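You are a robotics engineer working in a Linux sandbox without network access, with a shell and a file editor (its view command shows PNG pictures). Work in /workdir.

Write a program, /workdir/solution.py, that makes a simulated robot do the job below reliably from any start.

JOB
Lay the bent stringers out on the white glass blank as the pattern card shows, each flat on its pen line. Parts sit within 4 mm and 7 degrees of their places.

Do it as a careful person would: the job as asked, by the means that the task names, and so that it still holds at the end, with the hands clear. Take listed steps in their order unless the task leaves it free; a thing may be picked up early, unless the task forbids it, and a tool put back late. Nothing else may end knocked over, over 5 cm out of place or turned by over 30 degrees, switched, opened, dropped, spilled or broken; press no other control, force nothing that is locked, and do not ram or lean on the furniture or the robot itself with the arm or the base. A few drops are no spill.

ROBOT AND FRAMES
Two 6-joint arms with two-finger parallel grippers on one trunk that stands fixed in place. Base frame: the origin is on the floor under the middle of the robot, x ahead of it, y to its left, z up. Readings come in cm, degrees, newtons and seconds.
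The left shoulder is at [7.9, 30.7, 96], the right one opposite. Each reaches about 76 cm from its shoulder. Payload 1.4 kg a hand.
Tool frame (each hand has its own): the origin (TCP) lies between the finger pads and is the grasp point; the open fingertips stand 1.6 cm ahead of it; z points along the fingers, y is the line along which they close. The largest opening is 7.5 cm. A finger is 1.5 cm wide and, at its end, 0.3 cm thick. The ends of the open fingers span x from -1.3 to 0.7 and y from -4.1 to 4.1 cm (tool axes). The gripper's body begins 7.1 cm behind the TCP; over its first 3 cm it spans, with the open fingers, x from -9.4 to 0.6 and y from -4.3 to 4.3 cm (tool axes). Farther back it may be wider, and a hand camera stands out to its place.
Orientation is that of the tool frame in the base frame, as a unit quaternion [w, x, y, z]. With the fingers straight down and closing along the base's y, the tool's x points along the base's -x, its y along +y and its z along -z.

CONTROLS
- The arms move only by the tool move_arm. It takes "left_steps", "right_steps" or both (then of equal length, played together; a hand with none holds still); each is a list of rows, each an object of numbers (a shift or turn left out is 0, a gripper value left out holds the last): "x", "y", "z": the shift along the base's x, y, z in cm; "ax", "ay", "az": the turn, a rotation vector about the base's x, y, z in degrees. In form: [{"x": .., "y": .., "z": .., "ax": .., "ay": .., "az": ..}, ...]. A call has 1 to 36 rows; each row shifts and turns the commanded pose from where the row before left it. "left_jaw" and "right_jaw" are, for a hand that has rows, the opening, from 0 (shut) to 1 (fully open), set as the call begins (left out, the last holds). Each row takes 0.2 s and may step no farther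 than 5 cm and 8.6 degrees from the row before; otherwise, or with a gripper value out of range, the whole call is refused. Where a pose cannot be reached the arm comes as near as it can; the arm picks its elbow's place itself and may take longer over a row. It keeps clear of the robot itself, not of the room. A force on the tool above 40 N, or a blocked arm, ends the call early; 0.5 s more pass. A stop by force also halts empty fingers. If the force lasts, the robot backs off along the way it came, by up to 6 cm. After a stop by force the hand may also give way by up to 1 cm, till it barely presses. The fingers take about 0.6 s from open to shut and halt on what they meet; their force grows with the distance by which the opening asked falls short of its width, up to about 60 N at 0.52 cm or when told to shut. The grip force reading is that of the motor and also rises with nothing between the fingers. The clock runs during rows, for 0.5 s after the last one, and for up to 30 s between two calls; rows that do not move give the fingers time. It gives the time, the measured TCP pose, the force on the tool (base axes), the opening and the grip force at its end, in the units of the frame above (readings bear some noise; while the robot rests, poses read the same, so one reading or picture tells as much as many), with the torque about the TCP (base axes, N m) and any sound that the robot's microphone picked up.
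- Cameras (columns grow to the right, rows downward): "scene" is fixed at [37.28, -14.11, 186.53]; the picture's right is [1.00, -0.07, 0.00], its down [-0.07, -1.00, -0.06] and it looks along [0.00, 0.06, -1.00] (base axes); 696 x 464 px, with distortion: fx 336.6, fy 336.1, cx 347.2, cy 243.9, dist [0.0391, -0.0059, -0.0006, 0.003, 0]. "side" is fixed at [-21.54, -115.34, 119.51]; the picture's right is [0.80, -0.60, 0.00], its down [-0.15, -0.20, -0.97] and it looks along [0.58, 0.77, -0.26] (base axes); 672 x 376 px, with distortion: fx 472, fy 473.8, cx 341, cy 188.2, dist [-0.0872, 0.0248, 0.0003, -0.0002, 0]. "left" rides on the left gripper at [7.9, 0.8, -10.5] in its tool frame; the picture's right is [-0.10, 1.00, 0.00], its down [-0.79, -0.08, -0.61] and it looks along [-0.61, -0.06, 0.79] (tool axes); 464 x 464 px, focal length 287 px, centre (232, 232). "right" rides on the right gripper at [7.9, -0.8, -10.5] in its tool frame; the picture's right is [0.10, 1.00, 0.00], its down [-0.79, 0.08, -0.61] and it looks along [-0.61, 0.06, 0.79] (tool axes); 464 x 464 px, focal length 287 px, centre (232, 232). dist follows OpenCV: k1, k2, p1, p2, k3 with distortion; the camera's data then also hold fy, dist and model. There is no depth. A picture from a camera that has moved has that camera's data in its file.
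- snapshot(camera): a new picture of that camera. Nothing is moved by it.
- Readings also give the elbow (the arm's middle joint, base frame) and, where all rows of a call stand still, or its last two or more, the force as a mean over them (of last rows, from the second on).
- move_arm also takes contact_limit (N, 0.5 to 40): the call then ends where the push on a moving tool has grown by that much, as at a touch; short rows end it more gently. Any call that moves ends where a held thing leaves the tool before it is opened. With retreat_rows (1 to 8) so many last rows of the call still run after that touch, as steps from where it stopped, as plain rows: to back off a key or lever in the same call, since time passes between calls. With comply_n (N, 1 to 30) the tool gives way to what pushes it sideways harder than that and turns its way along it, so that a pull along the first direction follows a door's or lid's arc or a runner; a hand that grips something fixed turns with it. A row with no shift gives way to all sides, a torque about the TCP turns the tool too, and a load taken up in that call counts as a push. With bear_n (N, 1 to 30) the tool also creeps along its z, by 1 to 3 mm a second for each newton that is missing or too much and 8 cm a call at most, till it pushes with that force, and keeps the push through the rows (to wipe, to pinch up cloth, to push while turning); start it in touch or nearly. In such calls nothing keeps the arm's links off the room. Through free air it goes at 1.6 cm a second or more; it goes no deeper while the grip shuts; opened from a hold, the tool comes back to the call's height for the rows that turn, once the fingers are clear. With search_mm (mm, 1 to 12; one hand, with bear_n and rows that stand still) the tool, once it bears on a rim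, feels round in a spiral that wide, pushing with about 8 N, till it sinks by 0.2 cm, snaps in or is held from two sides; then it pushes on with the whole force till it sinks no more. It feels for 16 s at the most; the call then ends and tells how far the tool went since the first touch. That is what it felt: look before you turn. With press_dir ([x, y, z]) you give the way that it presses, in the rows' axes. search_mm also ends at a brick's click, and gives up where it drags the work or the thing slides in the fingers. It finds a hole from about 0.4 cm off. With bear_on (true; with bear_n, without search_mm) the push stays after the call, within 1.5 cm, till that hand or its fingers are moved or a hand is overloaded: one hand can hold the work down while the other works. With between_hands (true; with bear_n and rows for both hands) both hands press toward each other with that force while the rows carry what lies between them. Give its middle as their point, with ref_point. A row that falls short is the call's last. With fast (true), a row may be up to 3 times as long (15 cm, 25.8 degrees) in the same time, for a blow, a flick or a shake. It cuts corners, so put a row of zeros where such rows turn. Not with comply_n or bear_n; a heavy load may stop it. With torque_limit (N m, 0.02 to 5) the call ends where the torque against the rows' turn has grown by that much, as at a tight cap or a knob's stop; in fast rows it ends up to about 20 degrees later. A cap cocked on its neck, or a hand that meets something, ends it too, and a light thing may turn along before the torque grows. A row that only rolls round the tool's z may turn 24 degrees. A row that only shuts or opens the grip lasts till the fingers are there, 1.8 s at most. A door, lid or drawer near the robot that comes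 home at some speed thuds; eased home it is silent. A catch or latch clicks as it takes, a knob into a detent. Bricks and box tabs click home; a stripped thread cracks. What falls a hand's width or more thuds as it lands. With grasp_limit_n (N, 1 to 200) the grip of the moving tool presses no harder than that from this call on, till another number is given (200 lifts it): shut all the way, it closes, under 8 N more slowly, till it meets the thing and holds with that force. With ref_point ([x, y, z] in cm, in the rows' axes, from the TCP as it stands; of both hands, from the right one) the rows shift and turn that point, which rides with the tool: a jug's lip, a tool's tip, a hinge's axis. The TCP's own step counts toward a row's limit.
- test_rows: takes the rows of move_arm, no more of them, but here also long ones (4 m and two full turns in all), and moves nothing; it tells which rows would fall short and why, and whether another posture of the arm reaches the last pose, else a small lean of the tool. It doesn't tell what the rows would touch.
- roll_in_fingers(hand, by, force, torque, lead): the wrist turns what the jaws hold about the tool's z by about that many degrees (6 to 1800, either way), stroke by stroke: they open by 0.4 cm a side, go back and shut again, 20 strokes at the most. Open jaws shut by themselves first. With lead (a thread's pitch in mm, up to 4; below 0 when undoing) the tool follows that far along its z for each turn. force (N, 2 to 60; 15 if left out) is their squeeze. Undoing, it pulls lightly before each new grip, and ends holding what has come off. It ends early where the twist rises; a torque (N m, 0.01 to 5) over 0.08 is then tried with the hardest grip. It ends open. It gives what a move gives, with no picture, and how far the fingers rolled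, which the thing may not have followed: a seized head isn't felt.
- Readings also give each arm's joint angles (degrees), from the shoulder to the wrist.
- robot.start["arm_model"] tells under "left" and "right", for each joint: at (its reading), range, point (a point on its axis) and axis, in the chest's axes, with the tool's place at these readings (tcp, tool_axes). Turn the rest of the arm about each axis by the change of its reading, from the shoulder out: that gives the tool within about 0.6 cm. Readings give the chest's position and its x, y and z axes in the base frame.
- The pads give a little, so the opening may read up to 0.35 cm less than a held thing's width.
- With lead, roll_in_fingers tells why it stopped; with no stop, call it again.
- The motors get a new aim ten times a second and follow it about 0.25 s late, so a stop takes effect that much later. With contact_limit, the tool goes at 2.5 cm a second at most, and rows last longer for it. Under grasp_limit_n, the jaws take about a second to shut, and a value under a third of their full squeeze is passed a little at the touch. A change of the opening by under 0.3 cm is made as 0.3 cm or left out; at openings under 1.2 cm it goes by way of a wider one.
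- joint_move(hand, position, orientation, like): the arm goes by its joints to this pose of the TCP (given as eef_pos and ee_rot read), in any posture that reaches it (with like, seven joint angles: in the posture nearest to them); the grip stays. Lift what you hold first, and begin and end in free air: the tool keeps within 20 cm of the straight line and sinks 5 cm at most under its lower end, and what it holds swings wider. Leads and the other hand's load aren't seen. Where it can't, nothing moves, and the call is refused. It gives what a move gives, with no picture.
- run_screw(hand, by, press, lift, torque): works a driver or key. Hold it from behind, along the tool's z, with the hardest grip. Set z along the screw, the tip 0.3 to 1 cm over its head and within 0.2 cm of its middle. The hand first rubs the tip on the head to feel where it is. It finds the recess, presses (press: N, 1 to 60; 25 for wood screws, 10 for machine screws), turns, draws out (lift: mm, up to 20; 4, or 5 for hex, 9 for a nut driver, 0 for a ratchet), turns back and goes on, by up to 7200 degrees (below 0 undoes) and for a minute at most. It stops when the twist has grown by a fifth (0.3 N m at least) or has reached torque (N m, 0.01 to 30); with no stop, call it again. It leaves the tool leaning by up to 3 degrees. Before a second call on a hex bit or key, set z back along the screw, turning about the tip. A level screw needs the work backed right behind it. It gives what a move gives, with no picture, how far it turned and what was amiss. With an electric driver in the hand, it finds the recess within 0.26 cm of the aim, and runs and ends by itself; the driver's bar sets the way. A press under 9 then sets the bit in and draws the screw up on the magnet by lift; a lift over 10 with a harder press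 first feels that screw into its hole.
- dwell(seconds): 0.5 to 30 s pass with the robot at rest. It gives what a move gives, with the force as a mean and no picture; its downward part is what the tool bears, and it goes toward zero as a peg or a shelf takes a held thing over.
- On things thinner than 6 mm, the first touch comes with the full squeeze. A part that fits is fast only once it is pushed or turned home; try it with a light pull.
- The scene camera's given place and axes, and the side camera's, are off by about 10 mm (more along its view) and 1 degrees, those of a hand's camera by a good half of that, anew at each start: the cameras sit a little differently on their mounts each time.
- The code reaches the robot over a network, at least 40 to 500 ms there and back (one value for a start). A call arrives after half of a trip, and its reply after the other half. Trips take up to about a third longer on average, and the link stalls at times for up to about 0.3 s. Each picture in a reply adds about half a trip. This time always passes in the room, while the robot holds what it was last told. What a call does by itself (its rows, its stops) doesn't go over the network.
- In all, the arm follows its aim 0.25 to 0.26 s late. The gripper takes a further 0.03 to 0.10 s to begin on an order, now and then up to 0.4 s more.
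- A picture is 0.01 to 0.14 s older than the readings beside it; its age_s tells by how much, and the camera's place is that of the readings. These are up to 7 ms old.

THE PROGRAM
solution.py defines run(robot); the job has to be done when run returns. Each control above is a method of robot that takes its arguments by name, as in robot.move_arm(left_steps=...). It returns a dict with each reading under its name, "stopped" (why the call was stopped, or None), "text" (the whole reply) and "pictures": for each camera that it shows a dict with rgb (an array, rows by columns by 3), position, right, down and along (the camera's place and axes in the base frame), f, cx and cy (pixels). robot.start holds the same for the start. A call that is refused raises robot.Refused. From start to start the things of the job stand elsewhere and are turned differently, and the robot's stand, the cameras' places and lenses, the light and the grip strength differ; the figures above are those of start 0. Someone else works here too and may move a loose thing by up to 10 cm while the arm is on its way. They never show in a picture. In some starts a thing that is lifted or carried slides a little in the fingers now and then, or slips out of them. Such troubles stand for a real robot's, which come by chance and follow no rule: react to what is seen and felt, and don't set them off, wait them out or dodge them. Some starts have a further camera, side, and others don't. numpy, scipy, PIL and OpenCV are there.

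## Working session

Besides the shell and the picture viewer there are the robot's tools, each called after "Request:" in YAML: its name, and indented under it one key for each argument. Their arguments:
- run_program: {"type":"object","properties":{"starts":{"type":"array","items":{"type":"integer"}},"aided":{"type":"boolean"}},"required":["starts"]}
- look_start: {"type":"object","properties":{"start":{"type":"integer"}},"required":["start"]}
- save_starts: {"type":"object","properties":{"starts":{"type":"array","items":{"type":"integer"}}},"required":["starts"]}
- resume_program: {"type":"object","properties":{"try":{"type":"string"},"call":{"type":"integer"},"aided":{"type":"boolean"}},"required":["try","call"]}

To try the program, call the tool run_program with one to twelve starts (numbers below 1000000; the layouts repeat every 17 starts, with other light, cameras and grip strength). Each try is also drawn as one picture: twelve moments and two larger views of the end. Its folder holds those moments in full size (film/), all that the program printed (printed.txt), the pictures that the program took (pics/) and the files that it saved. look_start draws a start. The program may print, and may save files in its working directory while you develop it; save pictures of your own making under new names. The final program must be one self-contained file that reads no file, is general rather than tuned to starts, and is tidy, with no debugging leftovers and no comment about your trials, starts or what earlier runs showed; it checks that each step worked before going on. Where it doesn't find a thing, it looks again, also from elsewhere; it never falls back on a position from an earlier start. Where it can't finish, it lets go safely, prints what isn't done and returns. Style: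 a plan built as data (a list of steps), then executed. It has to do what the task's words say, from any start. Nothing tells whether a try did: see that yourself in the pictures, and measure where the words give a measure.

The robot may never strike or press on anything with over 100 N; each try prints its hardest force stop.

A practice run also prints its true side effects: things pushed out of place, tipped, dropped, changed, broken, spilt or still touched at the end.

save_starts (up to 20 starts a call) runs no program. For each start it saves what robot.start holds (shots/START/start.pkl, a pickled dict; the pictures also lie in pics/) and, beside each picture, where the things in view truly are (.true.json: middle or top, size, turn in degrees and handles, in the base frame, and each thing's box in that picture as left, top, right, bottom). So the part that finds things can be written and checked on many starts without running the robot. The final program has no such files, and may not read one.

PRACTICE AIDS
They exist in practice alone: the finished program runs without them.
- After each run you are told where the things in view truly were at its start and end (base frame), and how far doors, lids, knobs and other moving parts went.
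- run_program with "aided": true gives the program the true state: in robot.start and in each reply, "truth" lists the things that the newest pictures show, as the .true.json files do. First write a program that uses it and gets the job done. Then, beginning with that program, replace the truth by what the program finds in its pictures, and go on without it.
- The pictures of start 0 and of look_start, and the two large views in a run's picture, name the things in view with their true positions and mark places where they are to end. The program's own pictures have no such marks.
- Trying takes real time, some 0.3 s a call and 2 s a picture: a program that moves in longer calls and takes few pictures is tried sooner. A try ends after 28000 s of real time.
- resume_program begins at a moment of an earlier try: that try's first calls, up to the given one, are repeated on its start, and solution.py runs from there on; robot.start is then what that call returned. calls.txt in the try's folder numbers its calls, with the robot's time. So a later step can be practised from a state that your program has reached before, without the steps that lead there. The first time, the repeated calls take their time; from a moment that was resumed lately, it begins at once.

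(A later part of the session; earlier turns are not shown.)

```bash
cd /workdir/dev && wc -l p*.py dbg.py build.sh && cat build.sh && cat p0_kin.py p1_model.py; cat /tmp/replay.log | tail -20
```

```text
   167 p0_kin.py
    54 p1_model.py
   142 p2_view.py
   447 p3_world.py
   324 p4_parts.py
   177 p5_arm.py
   193 p6_grasp.py
   579 p7_job.py
    50 probe1.py
    41 probe2.py
    35 probe3.py
    21 probe4.py
    58 dbg.py
     3 build.sh
  2291 total
#!/bin/bash
# build.sh [extra files]: library -> lib.py ; library + extra -> ../solution.py
cd /workdir/dev; cat p[0-9]_*.py > lib.py; cat lib.py "$@" > ../solution.py
import itertools
import math
from collections import namedtuple
import numpy as np
import cv2
from scipy.optimize import linear_sum_assignment, linprog
from scipy.spatial import cKDTree
from scipy.spatial.transform import Rotation

# ---------------------------------------------------------------- geometry


def rot(v):
    return cv2.Rodrigues(np.asarray(v, float))[0]


def rotvec(R):
    return Rotation.from_matrix(R).as_rotvec()


def rx(a):
    c, s = math.cos(a), math.sin(a)
    return np.array([[1, 0, 0], [0, c, -s], [0, s, c]])


def ry(a):
    c, s = math.cos(a), math.sin(a)
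    return np.array([[c, 0, s], [0, 1, 0], [-s, 0, c]])


def rz(a):
    c, s = math.cos(a), math.sin(a)
    return np.array([[c, -s, 0], [s, c, 0], [0, 0, 1]])


def pose(R=None, p=(0, 0, 0)):
    T = np.eye(4)
    if R is not None:
        T[:3, :3] = R
    T[:3, 3] = p
    return T


def inv(T):
    return np.linalg.inv(T)


def apply(T, P):
    """Points carried by a pose, or by each of many poses."""
    shift = T[:3, 3] if T.ndim == 2 else T[:, None, :3, 3]
    return np.asarray(P, float) @ T[..., :3, :3].swapaxes(-1, -2) + shift


def shifted(T, d):
    T = T.copy()
    T[..., :3, 3] += d
    return T


def raised(T, height):
    return shifted(T, np.multiply.outer(height, (0, 0, 1.0)))


def twist(x):
    """The pose for a rotation vector and a shift."""
    return pose(rot(x[:3]), x[3:6])


def poses_of(R, p):
    T = np.tile(np.eye(4), (len(R), 1, 1))
    T[:, :3, :3], T[:, :3, 3] = R, p
    return T


def between(a, b, t):
    """The pose at the share t of the straight way from a to b."""
    return pose(rot(t * rotvec(b[:3, :3] @ a[:3, :3].T)) @ a[:3, :3], (1 - t) * a[:3, 3] + t * b[:3, 3])


def gap(a, b):
    """How far two poses lie apart, in cm and in degrees."""
    return np.linalg.norm(a[:3, 3] - b[:3, 3]), math.degrees(np.linalg.norm(rotvec(b[:3, :3] @ a[:3, :3].T)))


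def adjoint(T):
    """Carries a small turn and shift from the frame T to the world's origin."""
    R = T[:3, :3]
    return np.block([[R, np.zeros((3, 3))], [np.cross(T[:3, 3], R.T).T, R]])


def unit(v):
    return np.asarray(v, float) / (np.linalg.norm(v) + 1e-12)


def units(V):
    return V / (np.linalg.norm(V, axis=-1, keepdims=True) + 1e-12)


def wrap(a):
    return (a + np.pi) % (2 * np.pi) - np.pi


# -------------------------------------------------------------- kinematics

DOWN = np.diag([-1.0, 1.0, -1.0])
SIDE = {"left": 1, "right": -1}
UPPER, FORE, FORE_UP, WRIST, HAND, CRANK = 26.4, 24.5, 6.0, 7.4, 16.63, 4.4
LIMITS = {hand: np.radians([yaw, (-88, 118), (-88, 85), (-178, -2), (-88, 88), (-118, 118)])
          for hand, yaw in (("left", (-173, 148)), ("right", (-148, 173)))}


def links(hand, a):
    """Points on the six joint axes, the axes, and the tool's pose."""
    p0 = np.array([6.0, 30.0 * SIDE[hand], 96.0])
    R0 = rz(a[0])
    p1 = p0 + 2.0 * R0[:, 0]
    p2 = p1 + UPPER * (R0 @ ry(a[1]))[:, 2]
    p3 = p2 + R0 @ ry(a[1] + a[2]) @ (FORE, 0, FORE_UP)
    R3 = R0 @ ry(a[1] + a[2] + a[3])
    p4 = p3 - WRIST * R3[:, 2]
    R5 = R3 @ rx(a[4]) @ rz(a[5])
    tool = pose(R5 @ DOWN, p4 + R5 @ (-CRANK, 0, -HAND))
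    return (np.array([p0, p1, p2, p3, p4, p4]),
            np.array([R0[:, 2], R0[:, 1], R0[:, 1], R0[:, 1], R3[:, 0], R5[:, 2]]), tool)


def fk(hand, a):
    return links(hand, a)[2]


def ik(hand, T):
    """Joint angles for one or many tool poses, and how far (radians) they stay from the nearest limit."""
    R5 = T[..., :3, :3] @ DOWN
    x, y, z = (T[..., :3, 3] + R5 @ (CRANK, 0, HAND) - (6.0, 30.0 * SIDE[hand], 96.0)).T
    yaw = np.arctan2(y, x)
    across = np.cos(yaw) * R5[..., 1, :].T - np.sin(yaw) * R5[..., 0, :].T
    side, roll = -np.arcsin(np.clip(across[2], -1, 1)), np.arctan2(across[0], across[1])
    pitch = np.arctan2(np.cos(yaw) * R5[..., 0, 2] + np.sin(yaw) * R5[..., 1, 2], R5[..., 2, 2])
    r, z = np.hypot(x, y) - 2.0 + WRIST * np.sin(pitch), z + WRIST * np.cos(pitch)
    fore = math.hypot(FORE, FORE_UP)
    beyond = np.hypot(r, z) - (UPPER + fore - 0.001)
    d = np.maximum(np.hypot(r, z) - np.maximum(beyond, 0), 3.0)
    shoulder = np.arctan2(r, z) - np.arccos((UPPER ** 2 + d * d - fore ** 2) / (2 * UPPER * d))
    slope = np.arctan2(z - UPPER * np.cos(shoulder), r - UPPER * np.sin(shoulder))
    elbow = math.atan2(FORE_UP, FORE) - slope - shoulder
    a = np.array([yaw, shoulder, elbow, pitch - shoulder - elbow, side, roll]).T
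    low, high = LIMITS[hand].T
    return a, np.minimum(np.minimum(a - low, high - a).min(-1), -0.08 * beyond)


def gravity_torques(hand, a):
    """The torque (N m) that the arm's own weight puts on each joint."""
    points, axes, tool = links(hand, a)
    places = np.array([(points[1] + points[2]) / 2, (points[2] + points[3]) / 2, (points[3] + points[4]) / 2,
                       apply(tool, (-CRANK, 0, -15)), apply(tool, (-3.5, 0, -9))])
    arms = places[None] - points[:, None]
    turning = arms[..., 0] * axes[:, 1:2] - arms[..., 1] * axes[:, 0:1]
    return np.triu(turning * (1.47, 0.98, 0.47, 0.4, 0.7), -1).sum(1) * 0.0981


ZEROED = {hand: np.radians([-2.4 * s, 28.2, 3.6, -33.3, -5 * s, -3.3 * s]) for hand, s in SIDE.items()}
ZEROED_LOAD = {hand: gravity_torques(hand, a) for hand, a in ZEROED.items()}


def added_load(hand, a):
    """The joints' load beyond that of the posture in which the arm reads its tool's place truly."""
    return gravity_torques(hand, a) - ZEROED_LOAD[hand]


# ------------------------------------------------- the things of the job

TABLE, TABLE_FRONT, TABLE_BACK, TABLE_HALF = 74.0, 18.3, 26.0, 54.5
IN_FRONT = np.array([42.0, -8.0])
ROD = 0.1
BLANK_HALF, BLANK_THICK = 11.2, 0.6
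MAT_HALF, MAT_THICK = 13.0, 0.2
SLAB_HALF, SLAB_THICK, RIB_HEIGHT = (11.2, 10.8), 1.0, 0.7
RIBS = [[(x, 0, 0.3, 9.5) for x in (-8.5, -4.7, -0.9, 3.8, 8.6)],
        [(x, 0, 0.3, 9.5) for x in (-9.1, -6.6, -4.1)] + [(x, -4.75, 0.3, 5.25) for x in (0, 3.6)]
        + [(5.0, y, 4.0, 0.2) for y in (3.18, 3.98, 7.98, 8.78)]]
CARD_HALF, CARD_HEIGHT, CARD_LEAN = 21.0, 29.7, math.radians(15)


def flat(points, z=0.0):
    points = np.asarray(points, float)
    return np.c_[points, np.full(len(points), z)]


def rectangle(hx, hy, z=0.0, centre=(0, 0)):
    """Closed outline, anticlockwise."""
    return flat(np.array([[hx, hy], [-hx, hy], [-hx, -hy], [hx, -hy], [hx, hy]]) + centre, z)


def pen_lines():
    """The pattern of the card in the blank's frame: (kind, polyline)."""
    lines = []
    for quarter in range(4):
        turn = rz(quarter * np.pi / 2)
        for kind, c in (("black", 3.6), ("red", 6.0)):
            lines.append((kind, flat([[10.4, c], [c, c], [c, 10.4]]) @ turn.T))
    for s in (1, -1):
        lines.append(("green", s * flat([[-1.4, 10.4], [-1.4, 5.8], [1.4, 5.8], [1.4, 10.4]])))
        lines.append(("orange", s * flat([[-2, -4], [-2, 2.2], [0.4, 2.2]])))
        lines.append(("blue", s * flat([[-10.4, 1], [-8.8, -1], [-7.2, 1], [-5.6, -1], [-4, 1]])))
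    return lines


PATTERN = pen_lines()


def along_lines(lines, step, margin):
    """Evenly spaced points on polylines, with their directions and the number of their leg."""
    points, ways, legs = [], [], []
    for line in lines:
        for a, b in zip(line, line[1:]):
            length = np.linalg.norm(b - a)
            t = np.linspace(margin, length - margin, max(2, round((length - 2 * margin) / step) + 1))
            points.append(a + t[:, None] * unit(b - a))
            ways.append(np.tile(unit(b - a), (len(t), 1)))
            legs.append(np.full(len(t), len(legs)))
    return np.vstack(points), np.vstack(ways), np.concatenate(legs)
019_start32 end of 584, 169 events
019_start23 end of 669, 181 events
```

```bash
cd /workdir/dev && cat p2_view.py p3_world.py
```

```text
# ---------------------------------------------------------------- pictures


class View:
    """A picture with its camera; T is the camera's pose in the world."""

    def __init__(self, picture):
        self.rgb = np.ascontiguousarray(picture["rgb"])
        axes = np.array([picture["right"], picture["down"], picture["along"]], float).T
        u, _, v = np.linalg.svd(axes)
        self.T = pose(u @ v, picture["position"])
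        self.f = np.array([picture["f"], picture.get("fy", picture["f"])])
        self.centre = np.array([picture["cx"], picture["cy"]]) - 0.5
        self.dist = picture.get("dist")
        grey = self.rgb.astype(np.float32).mean(2)
        self.log = np.log(cv2.GaussianBlur(grey, (0, 0), 0.6) + 8)
        self.hidden = np.zeros(grey.shape, np.uint8)

    def project(self, P, T=None):
        T = self.T if T is None else T
        Q = (np.asarray(P) - T[:3, 3]) @ T[:3, :3]
        xy = Q[..., :2] / np.maximum(Q[..., 2:], 0.5)
        if self.dist is not None:
            k1, k2, p1, p2, k3 = self.dist
            x, y = np.clip(xy[..., 0], -1.6, 1.6), np.clip(xy[..., 1], -1.6, 1.6)
            r = x * x + y * y
            g = 1 + r * (k1 + r * (k2 + r * k3))
            xy = np.stack([x * g + 2 * p1 * x * y + p2 * (r + 2 * x * x),
                           y * g + p1 * (r + 2 * y * y) + 2 * p2 * x * y], -1)
        return xy * self.f + self.centre

    def draw(self, mask, line, width):
        """Marks where a polyline shows."""
        if ((line - self.T[:3, 3]) @ self.T[:3, 2]).min() > 3:
            cv2.polylines(mask, [np.round(self.project(line)).astype(np.int32)], False, 1, max(width, 2))


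def sample(image, uv, outside=np.nan, nearest=False):
    """The image's values at pixel places of any shape (..., 2)."""
    places = uv.reshape(-1, 2).astype(np.float32)
    count = len(places)
    places = np.vstack([places, np.zeros((-count % 1024 + 1024, 2), np.float32)]).reshape(-1, 1024, 2)
    values = cv2.remap(image, places, None, cv2.INTER_NEAREST if nearest else cv2.INTER_LINEAR,
                       borderMode=cv2.BORDER_CONSTANT, borderValue=(float(outside),) * 4)
    return values.reshape((-1,) + image.shape[2:])[:count].reshape(uv.shape[:-1] + image.shape[2:])


def find_squares(views, middle=IN_FRONT, reach=72.0, count=8):
    """Bright squares of the blank's size on a dark ground: (score, x, y, turn), best first."""
    scale, half = 3, 11.1
    g = np.arange(-reach, reach, 1 / scale)
    grid = np.stack(np.meshgrid(g, g, indexing="ij"), -1)
    h, n = round(half * scale), round(2 * half * scale) - 4
    found = []
    for turn in np.radians(np.arange(-45, 45, 2.5)):
        P = grid @ rz(turn)[:2, :2].T + middle
        P = np.dstack([P, np.full(P.shape[:2], TABLE + 0.9)])
        steps = np.zeros((4,) + P.shape[:2], np.float32)
        for view in views:
            uv = view.project(P)
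            top = sample(view.log, uv)
            top[sample(view.hidden, uv, 1, True) > 0] = np.nan
            for k, (axis, s) in enumerate(((0, 1), (0, -1), (1, 1), (1, -1))):
                step = np.roll(top, 2 * s, axis) - np.roll(top, -2 * s, axis)
                steps[k] = np.fmax(steps[k], np.clip((step - 0.2) / 0.5, 0, 1))
        score = sum(np.roll(cv2.blur(steps[k], (n, 1) if axis == 0 else (1, n)), -s * h, axis)
                    for k, (axis, s) in enumerate(((0, 1), (0, -1), (1, 1), (1, -1)))) / 4
        score = cv2.blur(score, (3, 3))
        peaks = np.argwhere((score >= cv2.dilate(score, np.ones((21, 21), np.uint8))) & (score > 0.3))
        found += [(float(score[i, j]), P[i, j, 0], P[i, j, 1], turn) for i, j in peaks]
    best = []
    for square in sorted(found, reverse=True):
        if len(best) < count and all(math.dist(square[1:3], b[1:3]) > 17 for b in best):
            best.append(square)
    return best


def find_layout(views):
    """The left slab, the blank and the right slab as (x, y, turn), or None."""
    best = None
    for trio in itertools.combinations(sorted(find_squares(views), key=lambda s: -s[2]), 3):
        if all(19 < a[2] - b[2] < 46 and abs(a[1] - b[1]) < 20 for a, b in zip(trio, trio[1:])):
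            score = sum(s[0] for s in trio)
            if best is None or score > best[0]:
                best = score, [s[1:] for s in trio]
    return best[1] if best and best[0] > 1.6 else None


class Across:
    """Cuts through a picture, square to given 3D lines, in steps of half a pixel."""

    def __init__(self, view, P, ways, reach, T=None, spread=2):
        self.view = view
        self.uv = view.project(P, T)
        along = units(view.project(P + 0.05 * ways, T) - self.uv)
        self.normal = np.c_[-along[:, 1], along[:, 0]]
        self.offsets = np.arange(-2 * reach, 2 * reach + 1) / 2
        self.line = self.uv[:, None] + self.normal[:, None] * self.offsets[:, None]
        self.places = self.line[:, :, None] + along[:, None, None] * np.arange(-spread, spread + 1)[:, None]

    def sums(self, image, blind):
        """Running sums of the image and of its blind pixels along each cut."""
        values = sample(image, self.places, 0).mean(2)
        unseen = sample(blind, self.line, 1, True) > 0
        return [np.cumsum(np.pad(v, ((0, 0), (1, 0))), 1, dtype=np.float32) for v in (values, unseen)]

    def window(self, sums, first, last):
        """The mean from first to last (in steps, for each cut) round every place; nan where blind."""
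        k = np.arange(len(self.offsets))
        low, high = k + np.reshape(first, (-1, 1)), k + np.reshape(last, (-1, 1)) + 1
        outside = (low < 0) | (high > len(k))
        rows = np.arange(len(self.uv))[:, None]
        total, unseen = (s[rows, np.clip(high, 0, len(k))] - s[rows, np.clip(low, 0, len(k))] for s in sums)
        return np.where(outside | (unseen > 0), np.nan, total / (high - low))

    def band(self, sums, width):
        """How far a band of that width (pixels) stands out above both its sides, and above their mean."""
        h = np.clip(np.round(width - 0.5), 1, 24).astype(int)
        middle = self.window(sums, -h, h)
        left, right = self.window(sums, -h - 5, -h - 3), self.window(sums, h + 3, h + 5)
        return middle - np.maximum(left, right), middle - (left + right) / 2

    def peaks(self, response, allowed, reach):
        """For each cut the offset and height of the best peak within reach; height 0 where there is none."""
        r = np.nan_to_num(response, nan=np.inf)
        peak = np.zeros(r.shape, bool)
        peak[:, 1:-1] = (r[:, 1:-1] >= r[:, :-2]) & (r[:, 1:-1] > r[:, 2:]) & np.isfinite(r[:, 1:-1])
        near = np.abs(self.offsets) / np.reshape(reach, (-1, 1))
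        merit = np.where(peak & allowed & (near <= 1), response * (1 - 0.4 * near), 0)
        rows, j = np.arange(len(r)), np.clip(merit.argmax(1), 1, r.shape[1] - 2)
        a, b, c = (np.where(merit[rows, j] > 0, response[rows, j + d], 0) for d in (-1, 0, 1))
        return self.offsets[j] + 0.25 * (a - c) / np.minimum(a - 2 * b + c, -1e-9), b


def pixel_jacobian(view, T, P, normal):
    """How far points move along their picture normals for a small turn and shift about the world's origin."""
    Q = (P - T[:3, 3]) @ T[:3, :3]
    n = normal * view.f / Q[:, 2:]
    g = np.c_[n, -(n * Q[:, :2]).sum(1) / Q[:, 2]] @ T[:3, :3].T
    return np.c_[np.cross(P, g), g]


# ------------------------------------ where the cameras and large things are

JAW, TIP = 7.5, 1.58
FINGER = np.array([(TIP, -0.55, 0.55, 0.27), (-0.7, -2.1, 0.8, 0.5), (-3.0, -3.8, 1.0, 1.1), (-6.6, -6.4, 1.4, 2.0)])
PLANAR = [2, 3, 4]


def finger_outline(side, opening):
    """Convex pieces of one finger in the tool frame."""
    rings = [[(x, side * (opening / 2 + y), z) for x in (back, front) for y in (0, thick)]
             for z, back, front, thick in FINGER]
    return [np.array(a + b) for a, b in zip(rings, rings[1:])]


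def fill_hull(mask, uv):
    hull = cv2.convexHull(np.round(np.clip(uv, -2000, 2000) * 8).astype(np.int32))
    cv2.fillConvexPoly(mask, hull, 1, shift=3)


class Thing:
    """A large thing with straight edges that the cameras find their bearings by."""

    def __init__(self, T, free, spread, outline, contrast):
        self.base, self.free, self.spread, self.rim = T, free, np.array(spread, float), outline
        self.outline, self.contrast = along_lines([outline], 0.8, 0.6)[:2], contrast
        self.pen, self.ribs, self.index, self.facing = None, [], None, np.array([0, 0, 1.0])

    def marks(self, eye):
        """What shows from an eye in the thing's frame: (points, ways, band's span or None, contrast, weight)."""
        side_shows = ((eye - self.outline[0]) * np.cross(self.outline[1], self.facing)).sum(1) > 0
        marks = [(*self.outline, None, self.contrast, 0.5 if self.ribs else 0.3 - 0.15 * side_shows)]
        if self.pen is not None:
            marks.append((*self.pen, np.zeros(3), 0.03, 1.0))
        if self.ribs:
            P, ways, _ = along_lines([rectangle(hx, hy, RIB_HEIGHT / 2, (x, y)) for x, y, hx, hy in self.ribs], 0.9, 0.25)
            facing = ((eye - P) * np.cross(ways, (0, 0, 1))).sum(1) > 1.0
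            marks.append((P[facing], ways[facing], np.array([0, 0, RIB_HEIGHT]), 0.12, 0.7))
        return marks


class World:
    """A Kalman filter over both arms' joint errors, their cameras' mounts and the large things' poses."""

    ARM_SPREAD = np.r_[np.radians([0.55, 0.6, 0.8, 3, 1.6, 2.5]), 0, 0.0006, 0.0005, 0.007, 0.006, 0,
                       [0.01] * 3, 0.45, 0.45, 0.7, [0.12] * 3] + 1e-6
    SAG = np.array([0, 0.0013, 0.0002, 0.0065, 0.0045, 0])
    PLAY = np.radians([0.08, 0.08, 0.1, 0.15, 0.2, 0.2])

    def __init__(self, mounts):
        self.nominal = mounts
        self.things = {}
        self.arm = {"left": np.arange(21), "right": 21 + np.arange(21)}
        self.tips = {}
        self.spread = np.r_[self.ARM_SPREAD, self.ARM_SPREAD]
        self.x, self.P = np.zeros(42), np.diag(self.spread ** 2)

    def put(self, name, thing):
        """Adds a thing, or forgets all that was known of its pose."""
        if name in self.things:
            thing.index = self.things[name].index
        else:
            thing.index = len(self.x) + np.arange(len(thing.free))
            self.x, self.P, self.spread = (np.pad(a, (0, len(thing.free))) for a in (self.x, self.P, self.spread))
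        self.x[thing.index], self.P[thing.index], self.P[:, thing.index] = 0, 0, 0
        self.P[thing.index, thing.index], self.spread[thing.index] = thing.spread ** 2, thing.spread
        self.things[name] = thing

    def pose(self, name, x=None):
        thing, change = self.things[name], np.zeros(6)
        change[thing.free] = (self.x if x is None else x)[thing.index]
        return thing.base @ twist(change)

    def middle(self):
        return (self.pose("left")[:2, 3] + self.pose("right")[:2, 3]) / 2

    def card(self):
        """The card's pose; until it has been seen, the nearest that it could have."""
        if "card" in self.things:
            return self.pose("card")
        return planar(*(self.middle() + (14, 0) if self.things else (48, -8)), 0, TABLE)

    def mount(self, hand, x=None):
        return self.nominal[hand] @ twist((self.x if x is None else x)[self.arm[hand][12:18]])

    def errors(self, hand, a, x=None):
        """By how much the joints truly differ from their readings a, and the shift that the arm's zeroing adds."""
        e = (self.x if x is None else x)[self.arm[hand]]
        shift = fk(hand, ZEROED[hand])[:3, 3] - fk(hand, ZEROED[hand] + e[:6])[:3, 3] + e[18:]
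        return e[:6] + (self.SAG + e[6:12]) * added_load(hand, a), shift

    def tool(self, hand, a, x=None):
        """The true pose of the tool at the joint readings a."""
        turns, shift = self.errors(hand, a, x)
        return shifted(fk(hand, a + turns), shift)

    def reading_for(self, hand, T):
        """The pose that the arm reads when its tool is truly at T."""
        turns, shift = self.errors(hand, ik(hand, T)[0])
        a = ik(hand, shifted(T, -shift))[0]
        return fk(hand, a - self.errors(hand, a - turns)[0])

    def camera_model(self, view, x):
        """The camera's pose by the joints, its change with the state, and the spread that play adds."""
        points, axes, _ = links(view.hand, view.joints)
        T = self.tool(view.hand, view.joints, x) @ self.mount(view.hand, x)
        joints = np.vstack([axes.T, np.cross(points, axes).T])
        points, axes, tool = links(view.hand, ZEROED[view.hand])
        zeroing = np.vstack([np.zeros((3, 6)), np.cross(axes, tool[:3, 3] - points).T])
        A = np.zeros((6, len(x)))
        A[:, self.arm[view.hand]] = np.hstack([joints - zeroing, joints * added_load(view.hand, view.joints),
                                               adjoint(T), np.eye(6)[:, 3:]])
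        play = np.hstack([joints * self.PLAY * view.slack, adjoint(T) * np.r_[[0.0005] * 3, [0.03] * 3]])
        back = np.linalg.inv(adjoint(T))
        return T, A, back @ play @ play.T @ back.T

    def hide_fingers(self, view, margin):
        mask = np.zeros(view.log.shape, np.uint8)
        mount = self.mount(view.hand)
        for side in (1, -1):
            for piece in finger_outline(side, view.opening):
                fill_hull(mask, view.project(piece, mount))
        body = [(x, y, z) for x in (-9, 1.4) for y in (-1, 1) for z in (-5.7, -9.0)]
        fill_hull(mask, view.project(np.array(body) * (1, 2.6 + view.opening / 2, 1), mount))
        view.hidden = cv2.dilate(mask, cv2.getStructuringElement(cv2.MORPH_ELLIPSE, (2 * margin + 1,) * 2))

    def covered(self, name, P, eye, outline=False):
        """Whether the blank or a slab hides points of another thing, or is the white ground of its white outline."""
        hidden = np.zeros(len(P), bool)
        for other in {"blank", *SIDE} - {name}:
            T = inv(self.pose(other))
            Q, E = apply(T, P), apply(T, eye)
            through = abs(Q + (E - Q) * (-Q[:, 2:] / (E[2] - Q[:, 2:])))[:, :2].max(1)
            hidden |= (Q[:, 2] < -0.2) & (np.minimum(through, abs(Q[:, :2]).max(1)) < 11.7)
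            hidden |= outline & (Q[:, 2] > 0.6) & (through < 11.7)
        return hidden

    def edges(self, view, name, T, thing_pose, reach_of):
        """Looks for a thing's marks near where they should show; also counts its outline's and other marks that should."""
        found, due = [], np.zeros(2, int)
        for local, ways, span, contrast, weight in self.things[name].marks(apply(inv(thing_pose), T[:3, 3])):
            P, ways = apply(thing_pose, local), ways @ thing_pose[:3, :3].T
            far = np.linalg.norm(P - T[:3, 3], axis=1)
            show = (sample(view.blind, view.project(P, T), 1, True) == 0) & ((P - T[:3, 3]) @ T[:3, 2] > 3) & (far < 55)
            show &= ~self.covered(name, P, T[:3, 3], span is None)
            if not show.any():
                continue
            local, P, ways, weight = local[show], P[show], ways[show], (weight * show)[show]
            normal = Across(view, P, ways, 0, T).normal
            reach = reach_of(pixel_jacobian(view, T, P, normal))
            if span is None:
                depth = np.clip(reach / 2, 3, 20).astype(int)
                cut = Across(view, P, ways, int(reach.max() + depth.max() / 2) + 2, T)
                sums = cut.sums(view.log, view.blind)
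                response = cut.window(sums, -3, -1) - cut.window(sums, 1, 3)
                allowed = (response > contrast) & (cut.window(sums, -depth, -1) - cut.window(sums, 1, depth) > contrast)
                weight = weight * np.minimum(1, 5 / depth)
            else:
                width = abs(((view.project(P + span / 2, T) - view.project(P - span / 2, T)) * normal).sum(1))
                cut = Across(view, P, ways, int(min(reach.max(), 12) + width.max() / 2) + 5, T)
                least, response = cut.band(cut.sums(-view.log, view.blind), width)
                allowed = (least > contrast) & (reach < 12)[:, None]
                weight = weight * np.minimum(1, 3 / (width + 0.1))
            offset, height = cut.peaks(response, allowed, reach)
            ok = height > 0
            sort = np.full(len(P), int(span is not None))
            due[sort[0]] += len(P)
            found.append(np.c_[local, cut.uv + cut.normal * offset[:, None], cut.normal, weight, reach, sort][ok])
        return (np.vstack(found) if found else np.zeros((0, 10))), due

    def equations(self, view, x, own, seen, narrowing, scale=0.6):
        """The normal equations of one view over the state and the view's own small error."""
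        n = len(x)
        T, A, play = self.camera_model(view, x)
        T = T @ twist(own)
        H, g, fit = np.zeros((n + 6, n + 6)), np.zeros(n + 6), {}
        H[n:, n:] = np.linalg.inv(play)
        g[n:] = H[n:, n:] @ own
        for name, (E, due) in seen.items():
            P = apply(self.pose(name, x), E[:, :3])
            r = ((view.project(P, T) - E[:, 3:5]) * E[:, 5:7]).sum(1)
            w = E[:, 7] ** 2 / (1 + (r / np.maximum(E[:, 8] / narrowing, scale)) ** 2) ** 2
            J, G = pixel_jacobian(view, T, P, E[:, 5:7]), self.relative(name, x, T, A)
            H += G.T @ (J.T @ (J * w[:, None])) @ G
            g += G.T @ (J.T @ (w * r))
            fit[name] = np.bincount(E[abs(r) < 1.2, 9].astype(int), minlength=2), due
        return H, g, fit

    def relative(self, name, x, T, A):
        """How a thing moves against the camera when the state and the view's own error change."""
        G = -np.hstack([A, adjoint(T)])
        G[:, self.things[name].index] += adjoint(self.pose(name, x))[:, self.things[name].free]
        return G

    def settle(self, view, x, own, seen, narrowings):
        """Solves for the state and the view's own error from the edges seen."""
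        n = len(x)
        prior = np.pad(np.linalg.inv(self.P), (0, 6))
        for narrowing in narrowings:
            H, g, fit = self.equations(view, x, own, seen, narrowing)
            step = np.linalg.solve(H + prior, -g - prior[:, :n] @ (x - self.x))
            x, own = x + step[:n], own + step[n:]
        return x, own, np.linalg.inv(H + prior), fit

    def follow(self, view):
        """Seeks the edges ever more narrowly, as the view's pose gets surer."""
        x, own, spread, _ = self.settle(view, self.x, np.zeros(6), {}, (1,))
        for _ in range(8):
            T, A, _ = self.camera_model(view, x)
            T, seen = T @ twist(own), {}
            for name in self.things:
                G = self.relative(name, x, T, A)
                C = G @ spread @ G.T
                seen[name] = self.edges(view, name, T, self.pose(name, x),
                                        lambda J: np.clip(2.5 * np.sqrt(((J @ C) * J).sum(1)), 2.5, 60))
            x, own, settled, fit = self.settle(view, x, own, seen, (2, 4, 6))
            if all(len(E) == 0 or np.percentile(E[:, 8], 75) < 3 for E, _ in seen.values()):
                break
            spread = 0.2 * spread + settled
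        return np.sum(list(fit.values()), (0, 2)), view.slack, x, own, seen

    def locate(self, view, learn=True, slacks=(1.0, 3.0, 7.0), rods=()):
        """Sets the view's true pose from the edges that no rod hides; gives each thing's (edges that fit, edges due)."""
        self.hide_fingers(view, 3 if view.hand in self.tips else 22)
        view.T, view.blind = self.camera_model(view, self.x)[0], view.hidden.copy()
        for line in rods:
            view.draw(view.blind, line, round(0.7 * view.f[0] / np.linalg.norm(line.mean(0) - view.T[:3, 3])))
        best = None
        for view.slack in slacks:
            found = self.follow(view)
            if best is None or found[0][0] > 1.1 * best[0][0] + 6:
                best = found
            if best[0][0] >= 0.8 * best[0][1] - 6:
                break
        _, view.slack, x, own, view.seen = best
        x, view.own, settled, fit = self.settle(view, x, own, view.seen, (6,))
        view.T = self.camera_model(view, x)[0] @ twist(view.own)
        view.state = x, settled[:len(x), :len(x)]
        if learn:
            self.learn(view)
        return fit

    def learn(self, view):
        """Adopts the state that the view which was located last speaks for."""
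        self.x, self.P = view.state

    def loosen(self, name, doubt):
        """Allows for a thing's having shifted by about so many cm."""
        index = self.things[name].index
        self.P[index, index] += (doubt * np.array([0.02, 0.02, 0.1, 1, 1, 0.2])) ** 2

    def adjust(self, views, scales=(0.6, 0.6, 0.6)):
        """Solves for the whole state anew from the views' edges and the fingertips, heeding misfits up to the scales."""
        n = len(self.x)
        for scale in scales:
            H = np.diag(self.spread ** -2.0)
            g = H @ self.x
            for hand, (view, uv) in self.tips.items():
                T, P = self.mount(hand), np.repeat(apex_points(view.opening), 2, 0)
                normals = np.tile(np.eye(2), (2, 1))
                J = np.zeros((4, n))
                J[:, self.arm[hand][12:18]] = -pixel_jacobian(view, T, P, normals) @ adjoint(T) / 0.15
                H += J.T @ J
                g += J.T @ (view.project(P[::2], T) - uv).ravel() / 0.15
            parts = []
            for view in views:
                Hv, gv, _ = self.equations(view, self.x, view.own, view.seen, 6, scale)
                K = np.linalg.solve(Hv[n:, n:], np.c_[Hv[n:, :n], gv[n:]])
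                H += Hv[:n, :n] - Hv[:n, n:] @ K[:, :n]
                g += gv[:n] - Hv[:n, n:] @ K[:, n]
                parts.append(K)
            step = np.linalg.solve(H, -g)
            self.x, self.P = self.x + step, np.linalg.inv(H)
            for view, K in zip(views, parts):
                view.own = view.own - K[:, n] - K[:, :n] @ step
        for view in views:
            view.T = self.camera_model(view, self.x)[0] @ twist(view.own)

    def measure_tips(self, views):
        """Finds both fingertips in one hand's views with open jaws, against the brightest ground there is."""
        tips = []
        for u, v in views[0].project(apex_points(views[0].opening), self.mount(views[0].hand)).astype(int):
            crops = [view.rgb[v - 30:v + 30, u - 30:u + 30].astype(np.float32).mean(2) for view in views]
            tip = finger_apex(np.percentile(crops, 85, axis=0))
            if tip is None:
                return False
            tips.append(tip + (u - 30, v - 30))
        if not 110 < np.linalg.norm(tips[0] - tips[1]) < 205:
            return False
        self.tips[views[0].hand] = views[0], np.array(tips)
        return True

    def search(self, name, views, guesses):
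        """Of several poses for a thing, the one whose outline shows best, and how well (0 to 1)."""
        local, ways = self.things[name].outline
        local, out = local[::2], np.cross(ways[::2], self.things[name].facing)
        guesses = np.array(guesses)
        P, out = apply(guesses, local), out @ guesses[:, :3, :3].transpose(0, 2, 1)
        total, count = np.zeros(P.shape[:2]), np.zeros(P.shape[:2])
        for view in views:
            inner, outer = view.project(P - 0.6 * out), view.project(P + 0.6 * out)
            step = sample(view.log, inner) - sample(view.log, outer)
            step[(sample(view.hidden, inner, 1, True) > 0) | (sample(view.hidden, outer, 1, True) > 0)] = np.nan
            step[self.covered(name, P.reshape(-1, 3), view.T[:3, 3]).reshape(step.shape)] = np.nan
            total += np.nan_to_num(np.clip(step / self.things[name].contrast / 2, -0.3, 1))
            count += np.isfinite(step)
        scores = (total / (count + 0.5)).mean(1)
        return guesses[scores.argmax()], scores.max()


def apex_points(opening):
    """The front corners of the fingertips, as the camera sees them."""
    return np.array([[0.55, s * (opening / 2 + 0.19), 1.55] for s in (1, -1)])


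def finger_apex(grey):
    """The top of the dark finger that stands up into a small picture."""
    ground, dark = np.median(grey[:12]), np.percentile(grey, 3)
    if ground < 1.6 * dark + 15:
        return None
    solid = cv2.morphologyEx((grey < (ground + dark) / 2).astype(np.uint8), cv2.MORPH_OPEN, np.ones((4, 4), np.uint8))
    count, labels = cv2.connectedComponents(solid)
    if count < 2 or not labels[-1].any():
        return None
    rows, columns = np.nonzero(labels == np.bincount(labels[-1][labels[-1] > 0]).argmax())
    v, u = rows.min(), round(columns[rows == rows.min()].mean())
    if v < 6 or v > len(grey) - 8 or not 8 < u < grey.shape[1] - 9:
        return None
    patch = grey[v - 5:v + 5, u - 7:u + 8]
    ground = np.median(patch[:2])
    cover = np.clip((ground - patch) / (ground - dark) * 1.2 - 0.1, 0, 1)
    widths = np.maximum.accumulate(cover.sum(1))
    top = np.interp(2.0, widths + 1e-6 * np.arange(10), np.arange(10))
    weights = cover * np.clip(1.5 - abs(np.arange(10) - top - 1.0), 0, 1)[:, None]
    return np.array([u - 7 + weights.sum(0) @ np.arange(15) / weights.sum(), v - 5 + top])


def blank_at(T, spread=1.0, pen=True):
    thing = Thing(T, list(range(6)), [0.012, 0.012, 0.04 * spread, 2 * spread, 2 * spread, 0.15],
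                  rectangle(BLANK_HALF, BLANK_HALF), 0.3)
    thing.pen = along_lines([line for _, line in PATTERN], 0.5, 0.35)[:2] if pen else None
    return thing


def slab_at(T, ribs=(), spread=1.0):
    thing = Thing(T, PLANAR, [0.04 * spread, 2 * spread, 2 * spread], rectangle(*SLAB_HALF), 0.3)
    thing.ribs = list(ribs)
    return thing


def mat_at(T):
    return Thing(T, PLANAR, [0.02, 0.4, 0.4], rectangle(MAT_HALF, MAT_HALF), 0.1)


def card_at(T):
    """The card's frame lies in the middle of its foot, with x away from the robot."""
    rim = np.array([[0, CARD_HALF, 9], [0, CARD_HALF, 0.1], [0, -CARD_HALF, 0.1], [0, -CARD_HALF, 9]])
    thing = Thing(T, PLANAR, [0.02, 0.5, 0.5], rim @ ry(CARD_LEAN).T, 0.3)
    thing.facing = -ry(CARD_LEAN)[:, 0]
    return thing


def hand_view(picture, hand, opening, mount):
    view = View(picture)
    view.hand, view.opening, view.slack = hand, opening, 1.0
    view.joints = ik(hand, view.T @ inv(mount))[0]
    return view


def read_pose(reply, hand):
    q = reply[hand + "_ee_rot"]
    return pose(Rotation.from_quat([*q[1:], q[0]]).as_matrix(), reply[hand + "_eef_pos"])


def planar(x, y, turn, z):
    return pose(rz(turn), (x, y, z))


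def best_marks(world, name, views, options):
    """Of several things that may lie there, the one whose marks the views bear out best."""
    def merit(thing):
        world.things[name] = thing
        counts = [world.edges(view, name, view.T, thing.base, lambda J: np.full(len(J), 2.5)) for view in views]
        return sum(len(E) - 0.3 * due.sum() for E, due in counts)

    before = world.things[name]
    best = max(options, key=merit)
    world.things[name] = before
    return best


def heading(T):
    return math.atan2(T[1, 0], T[0, 0])


def refine_search(world, name, views, reach, turns=(-5, -2.5, 0, 2.5, 5)):
    """Searches for a thing round its present pose, first coarsely and then finely: (pose, score)."""
    T = world.pose(name)
    for step in (1.0, 0.25):
        guesses = [pose(rz(math.radians(t)) @ T[:3, :3], T[:3, 3] + (dx, dy, 0)) for t in turns
                   for dx in np.arange(-reach[0], reach[0] + 0.01, step)
                   for dy in np.arange(-reach[1], reach[1] + 0.01, step)]
        T, score = world.search(name, views, guesses)
        reach, turns = (1, 1), (-1.5, -0.7, 0, 0.7, 1.5)
    return T, score


def build_world(world, views):
    """Turns the rough outlines into the full model: pen lines, ribs, mat and card, and both arms' errors."""
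    for hand in SIDE:
        world.measure_tips([view for view in views if view.hand == hand and view.opening > 7])
    world.adjust([])
    for doubt in (1.0, 0.5, 0.15):
        world.P = np.diag((doubt * world.spread) ** 2)
        for view in views:
            world.locate(view, learn=False, slacks=(1.0,))
            view.own = np.zeros(6)
        world.adjust(views, (60 * doubt, 30 * doubt, 15 * doubt, 4, 2, 1))
        if doubt > 0.2:
            for name, thing in world.things.items():
                T = refine_search(world, name, views, (6, 6))[0]
                thing.base = planar(*T[:2, 3], heading(T), thing.base[2, 3])
                world.put(name, thing)
    options = {"blank": [blank_at(world.pose("blank") @ pose(rz(q * np.pi / 2)), 0.15) for q in range(2)]}
    for name in SIDE:
        options[name] = [slab_at(world.pose(name) @ pose(rz(q * np.pi / 2)), ribs, 0.15)
                         for ribs in RIBS for q in range(4)]
    for name, things in options.items():
        near = sorted(views, key=lambda view: -len(view.seen[name][0]))[:4]
        thing = best_marks(world, name, near, things)
        if name == "blank":
            thing.base = planar(*thing.base[:2, 3], heading(thing.base), TABLE + 0.85)
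        world.put(name, thing)
    middle = world.middle()
    for name, make, centre, reach, z in (("mat", mat_at, middle, (8, 8), TABLE + MAT_THICK),
                                         ("card", card_at, middle + (17, 0), (7, 16), TABLE)):
        world.put(name, make(planar(*centre, 0, z)))
        T, score = refine_search(world, name, views, reach)
        if score > 0.12:
            world.put(name, make(T))
        else:
            del world.things[name]
    for learn in (True, False):
        for view in views:
            world.locate(view, learn)
        world.adjust(views)
```

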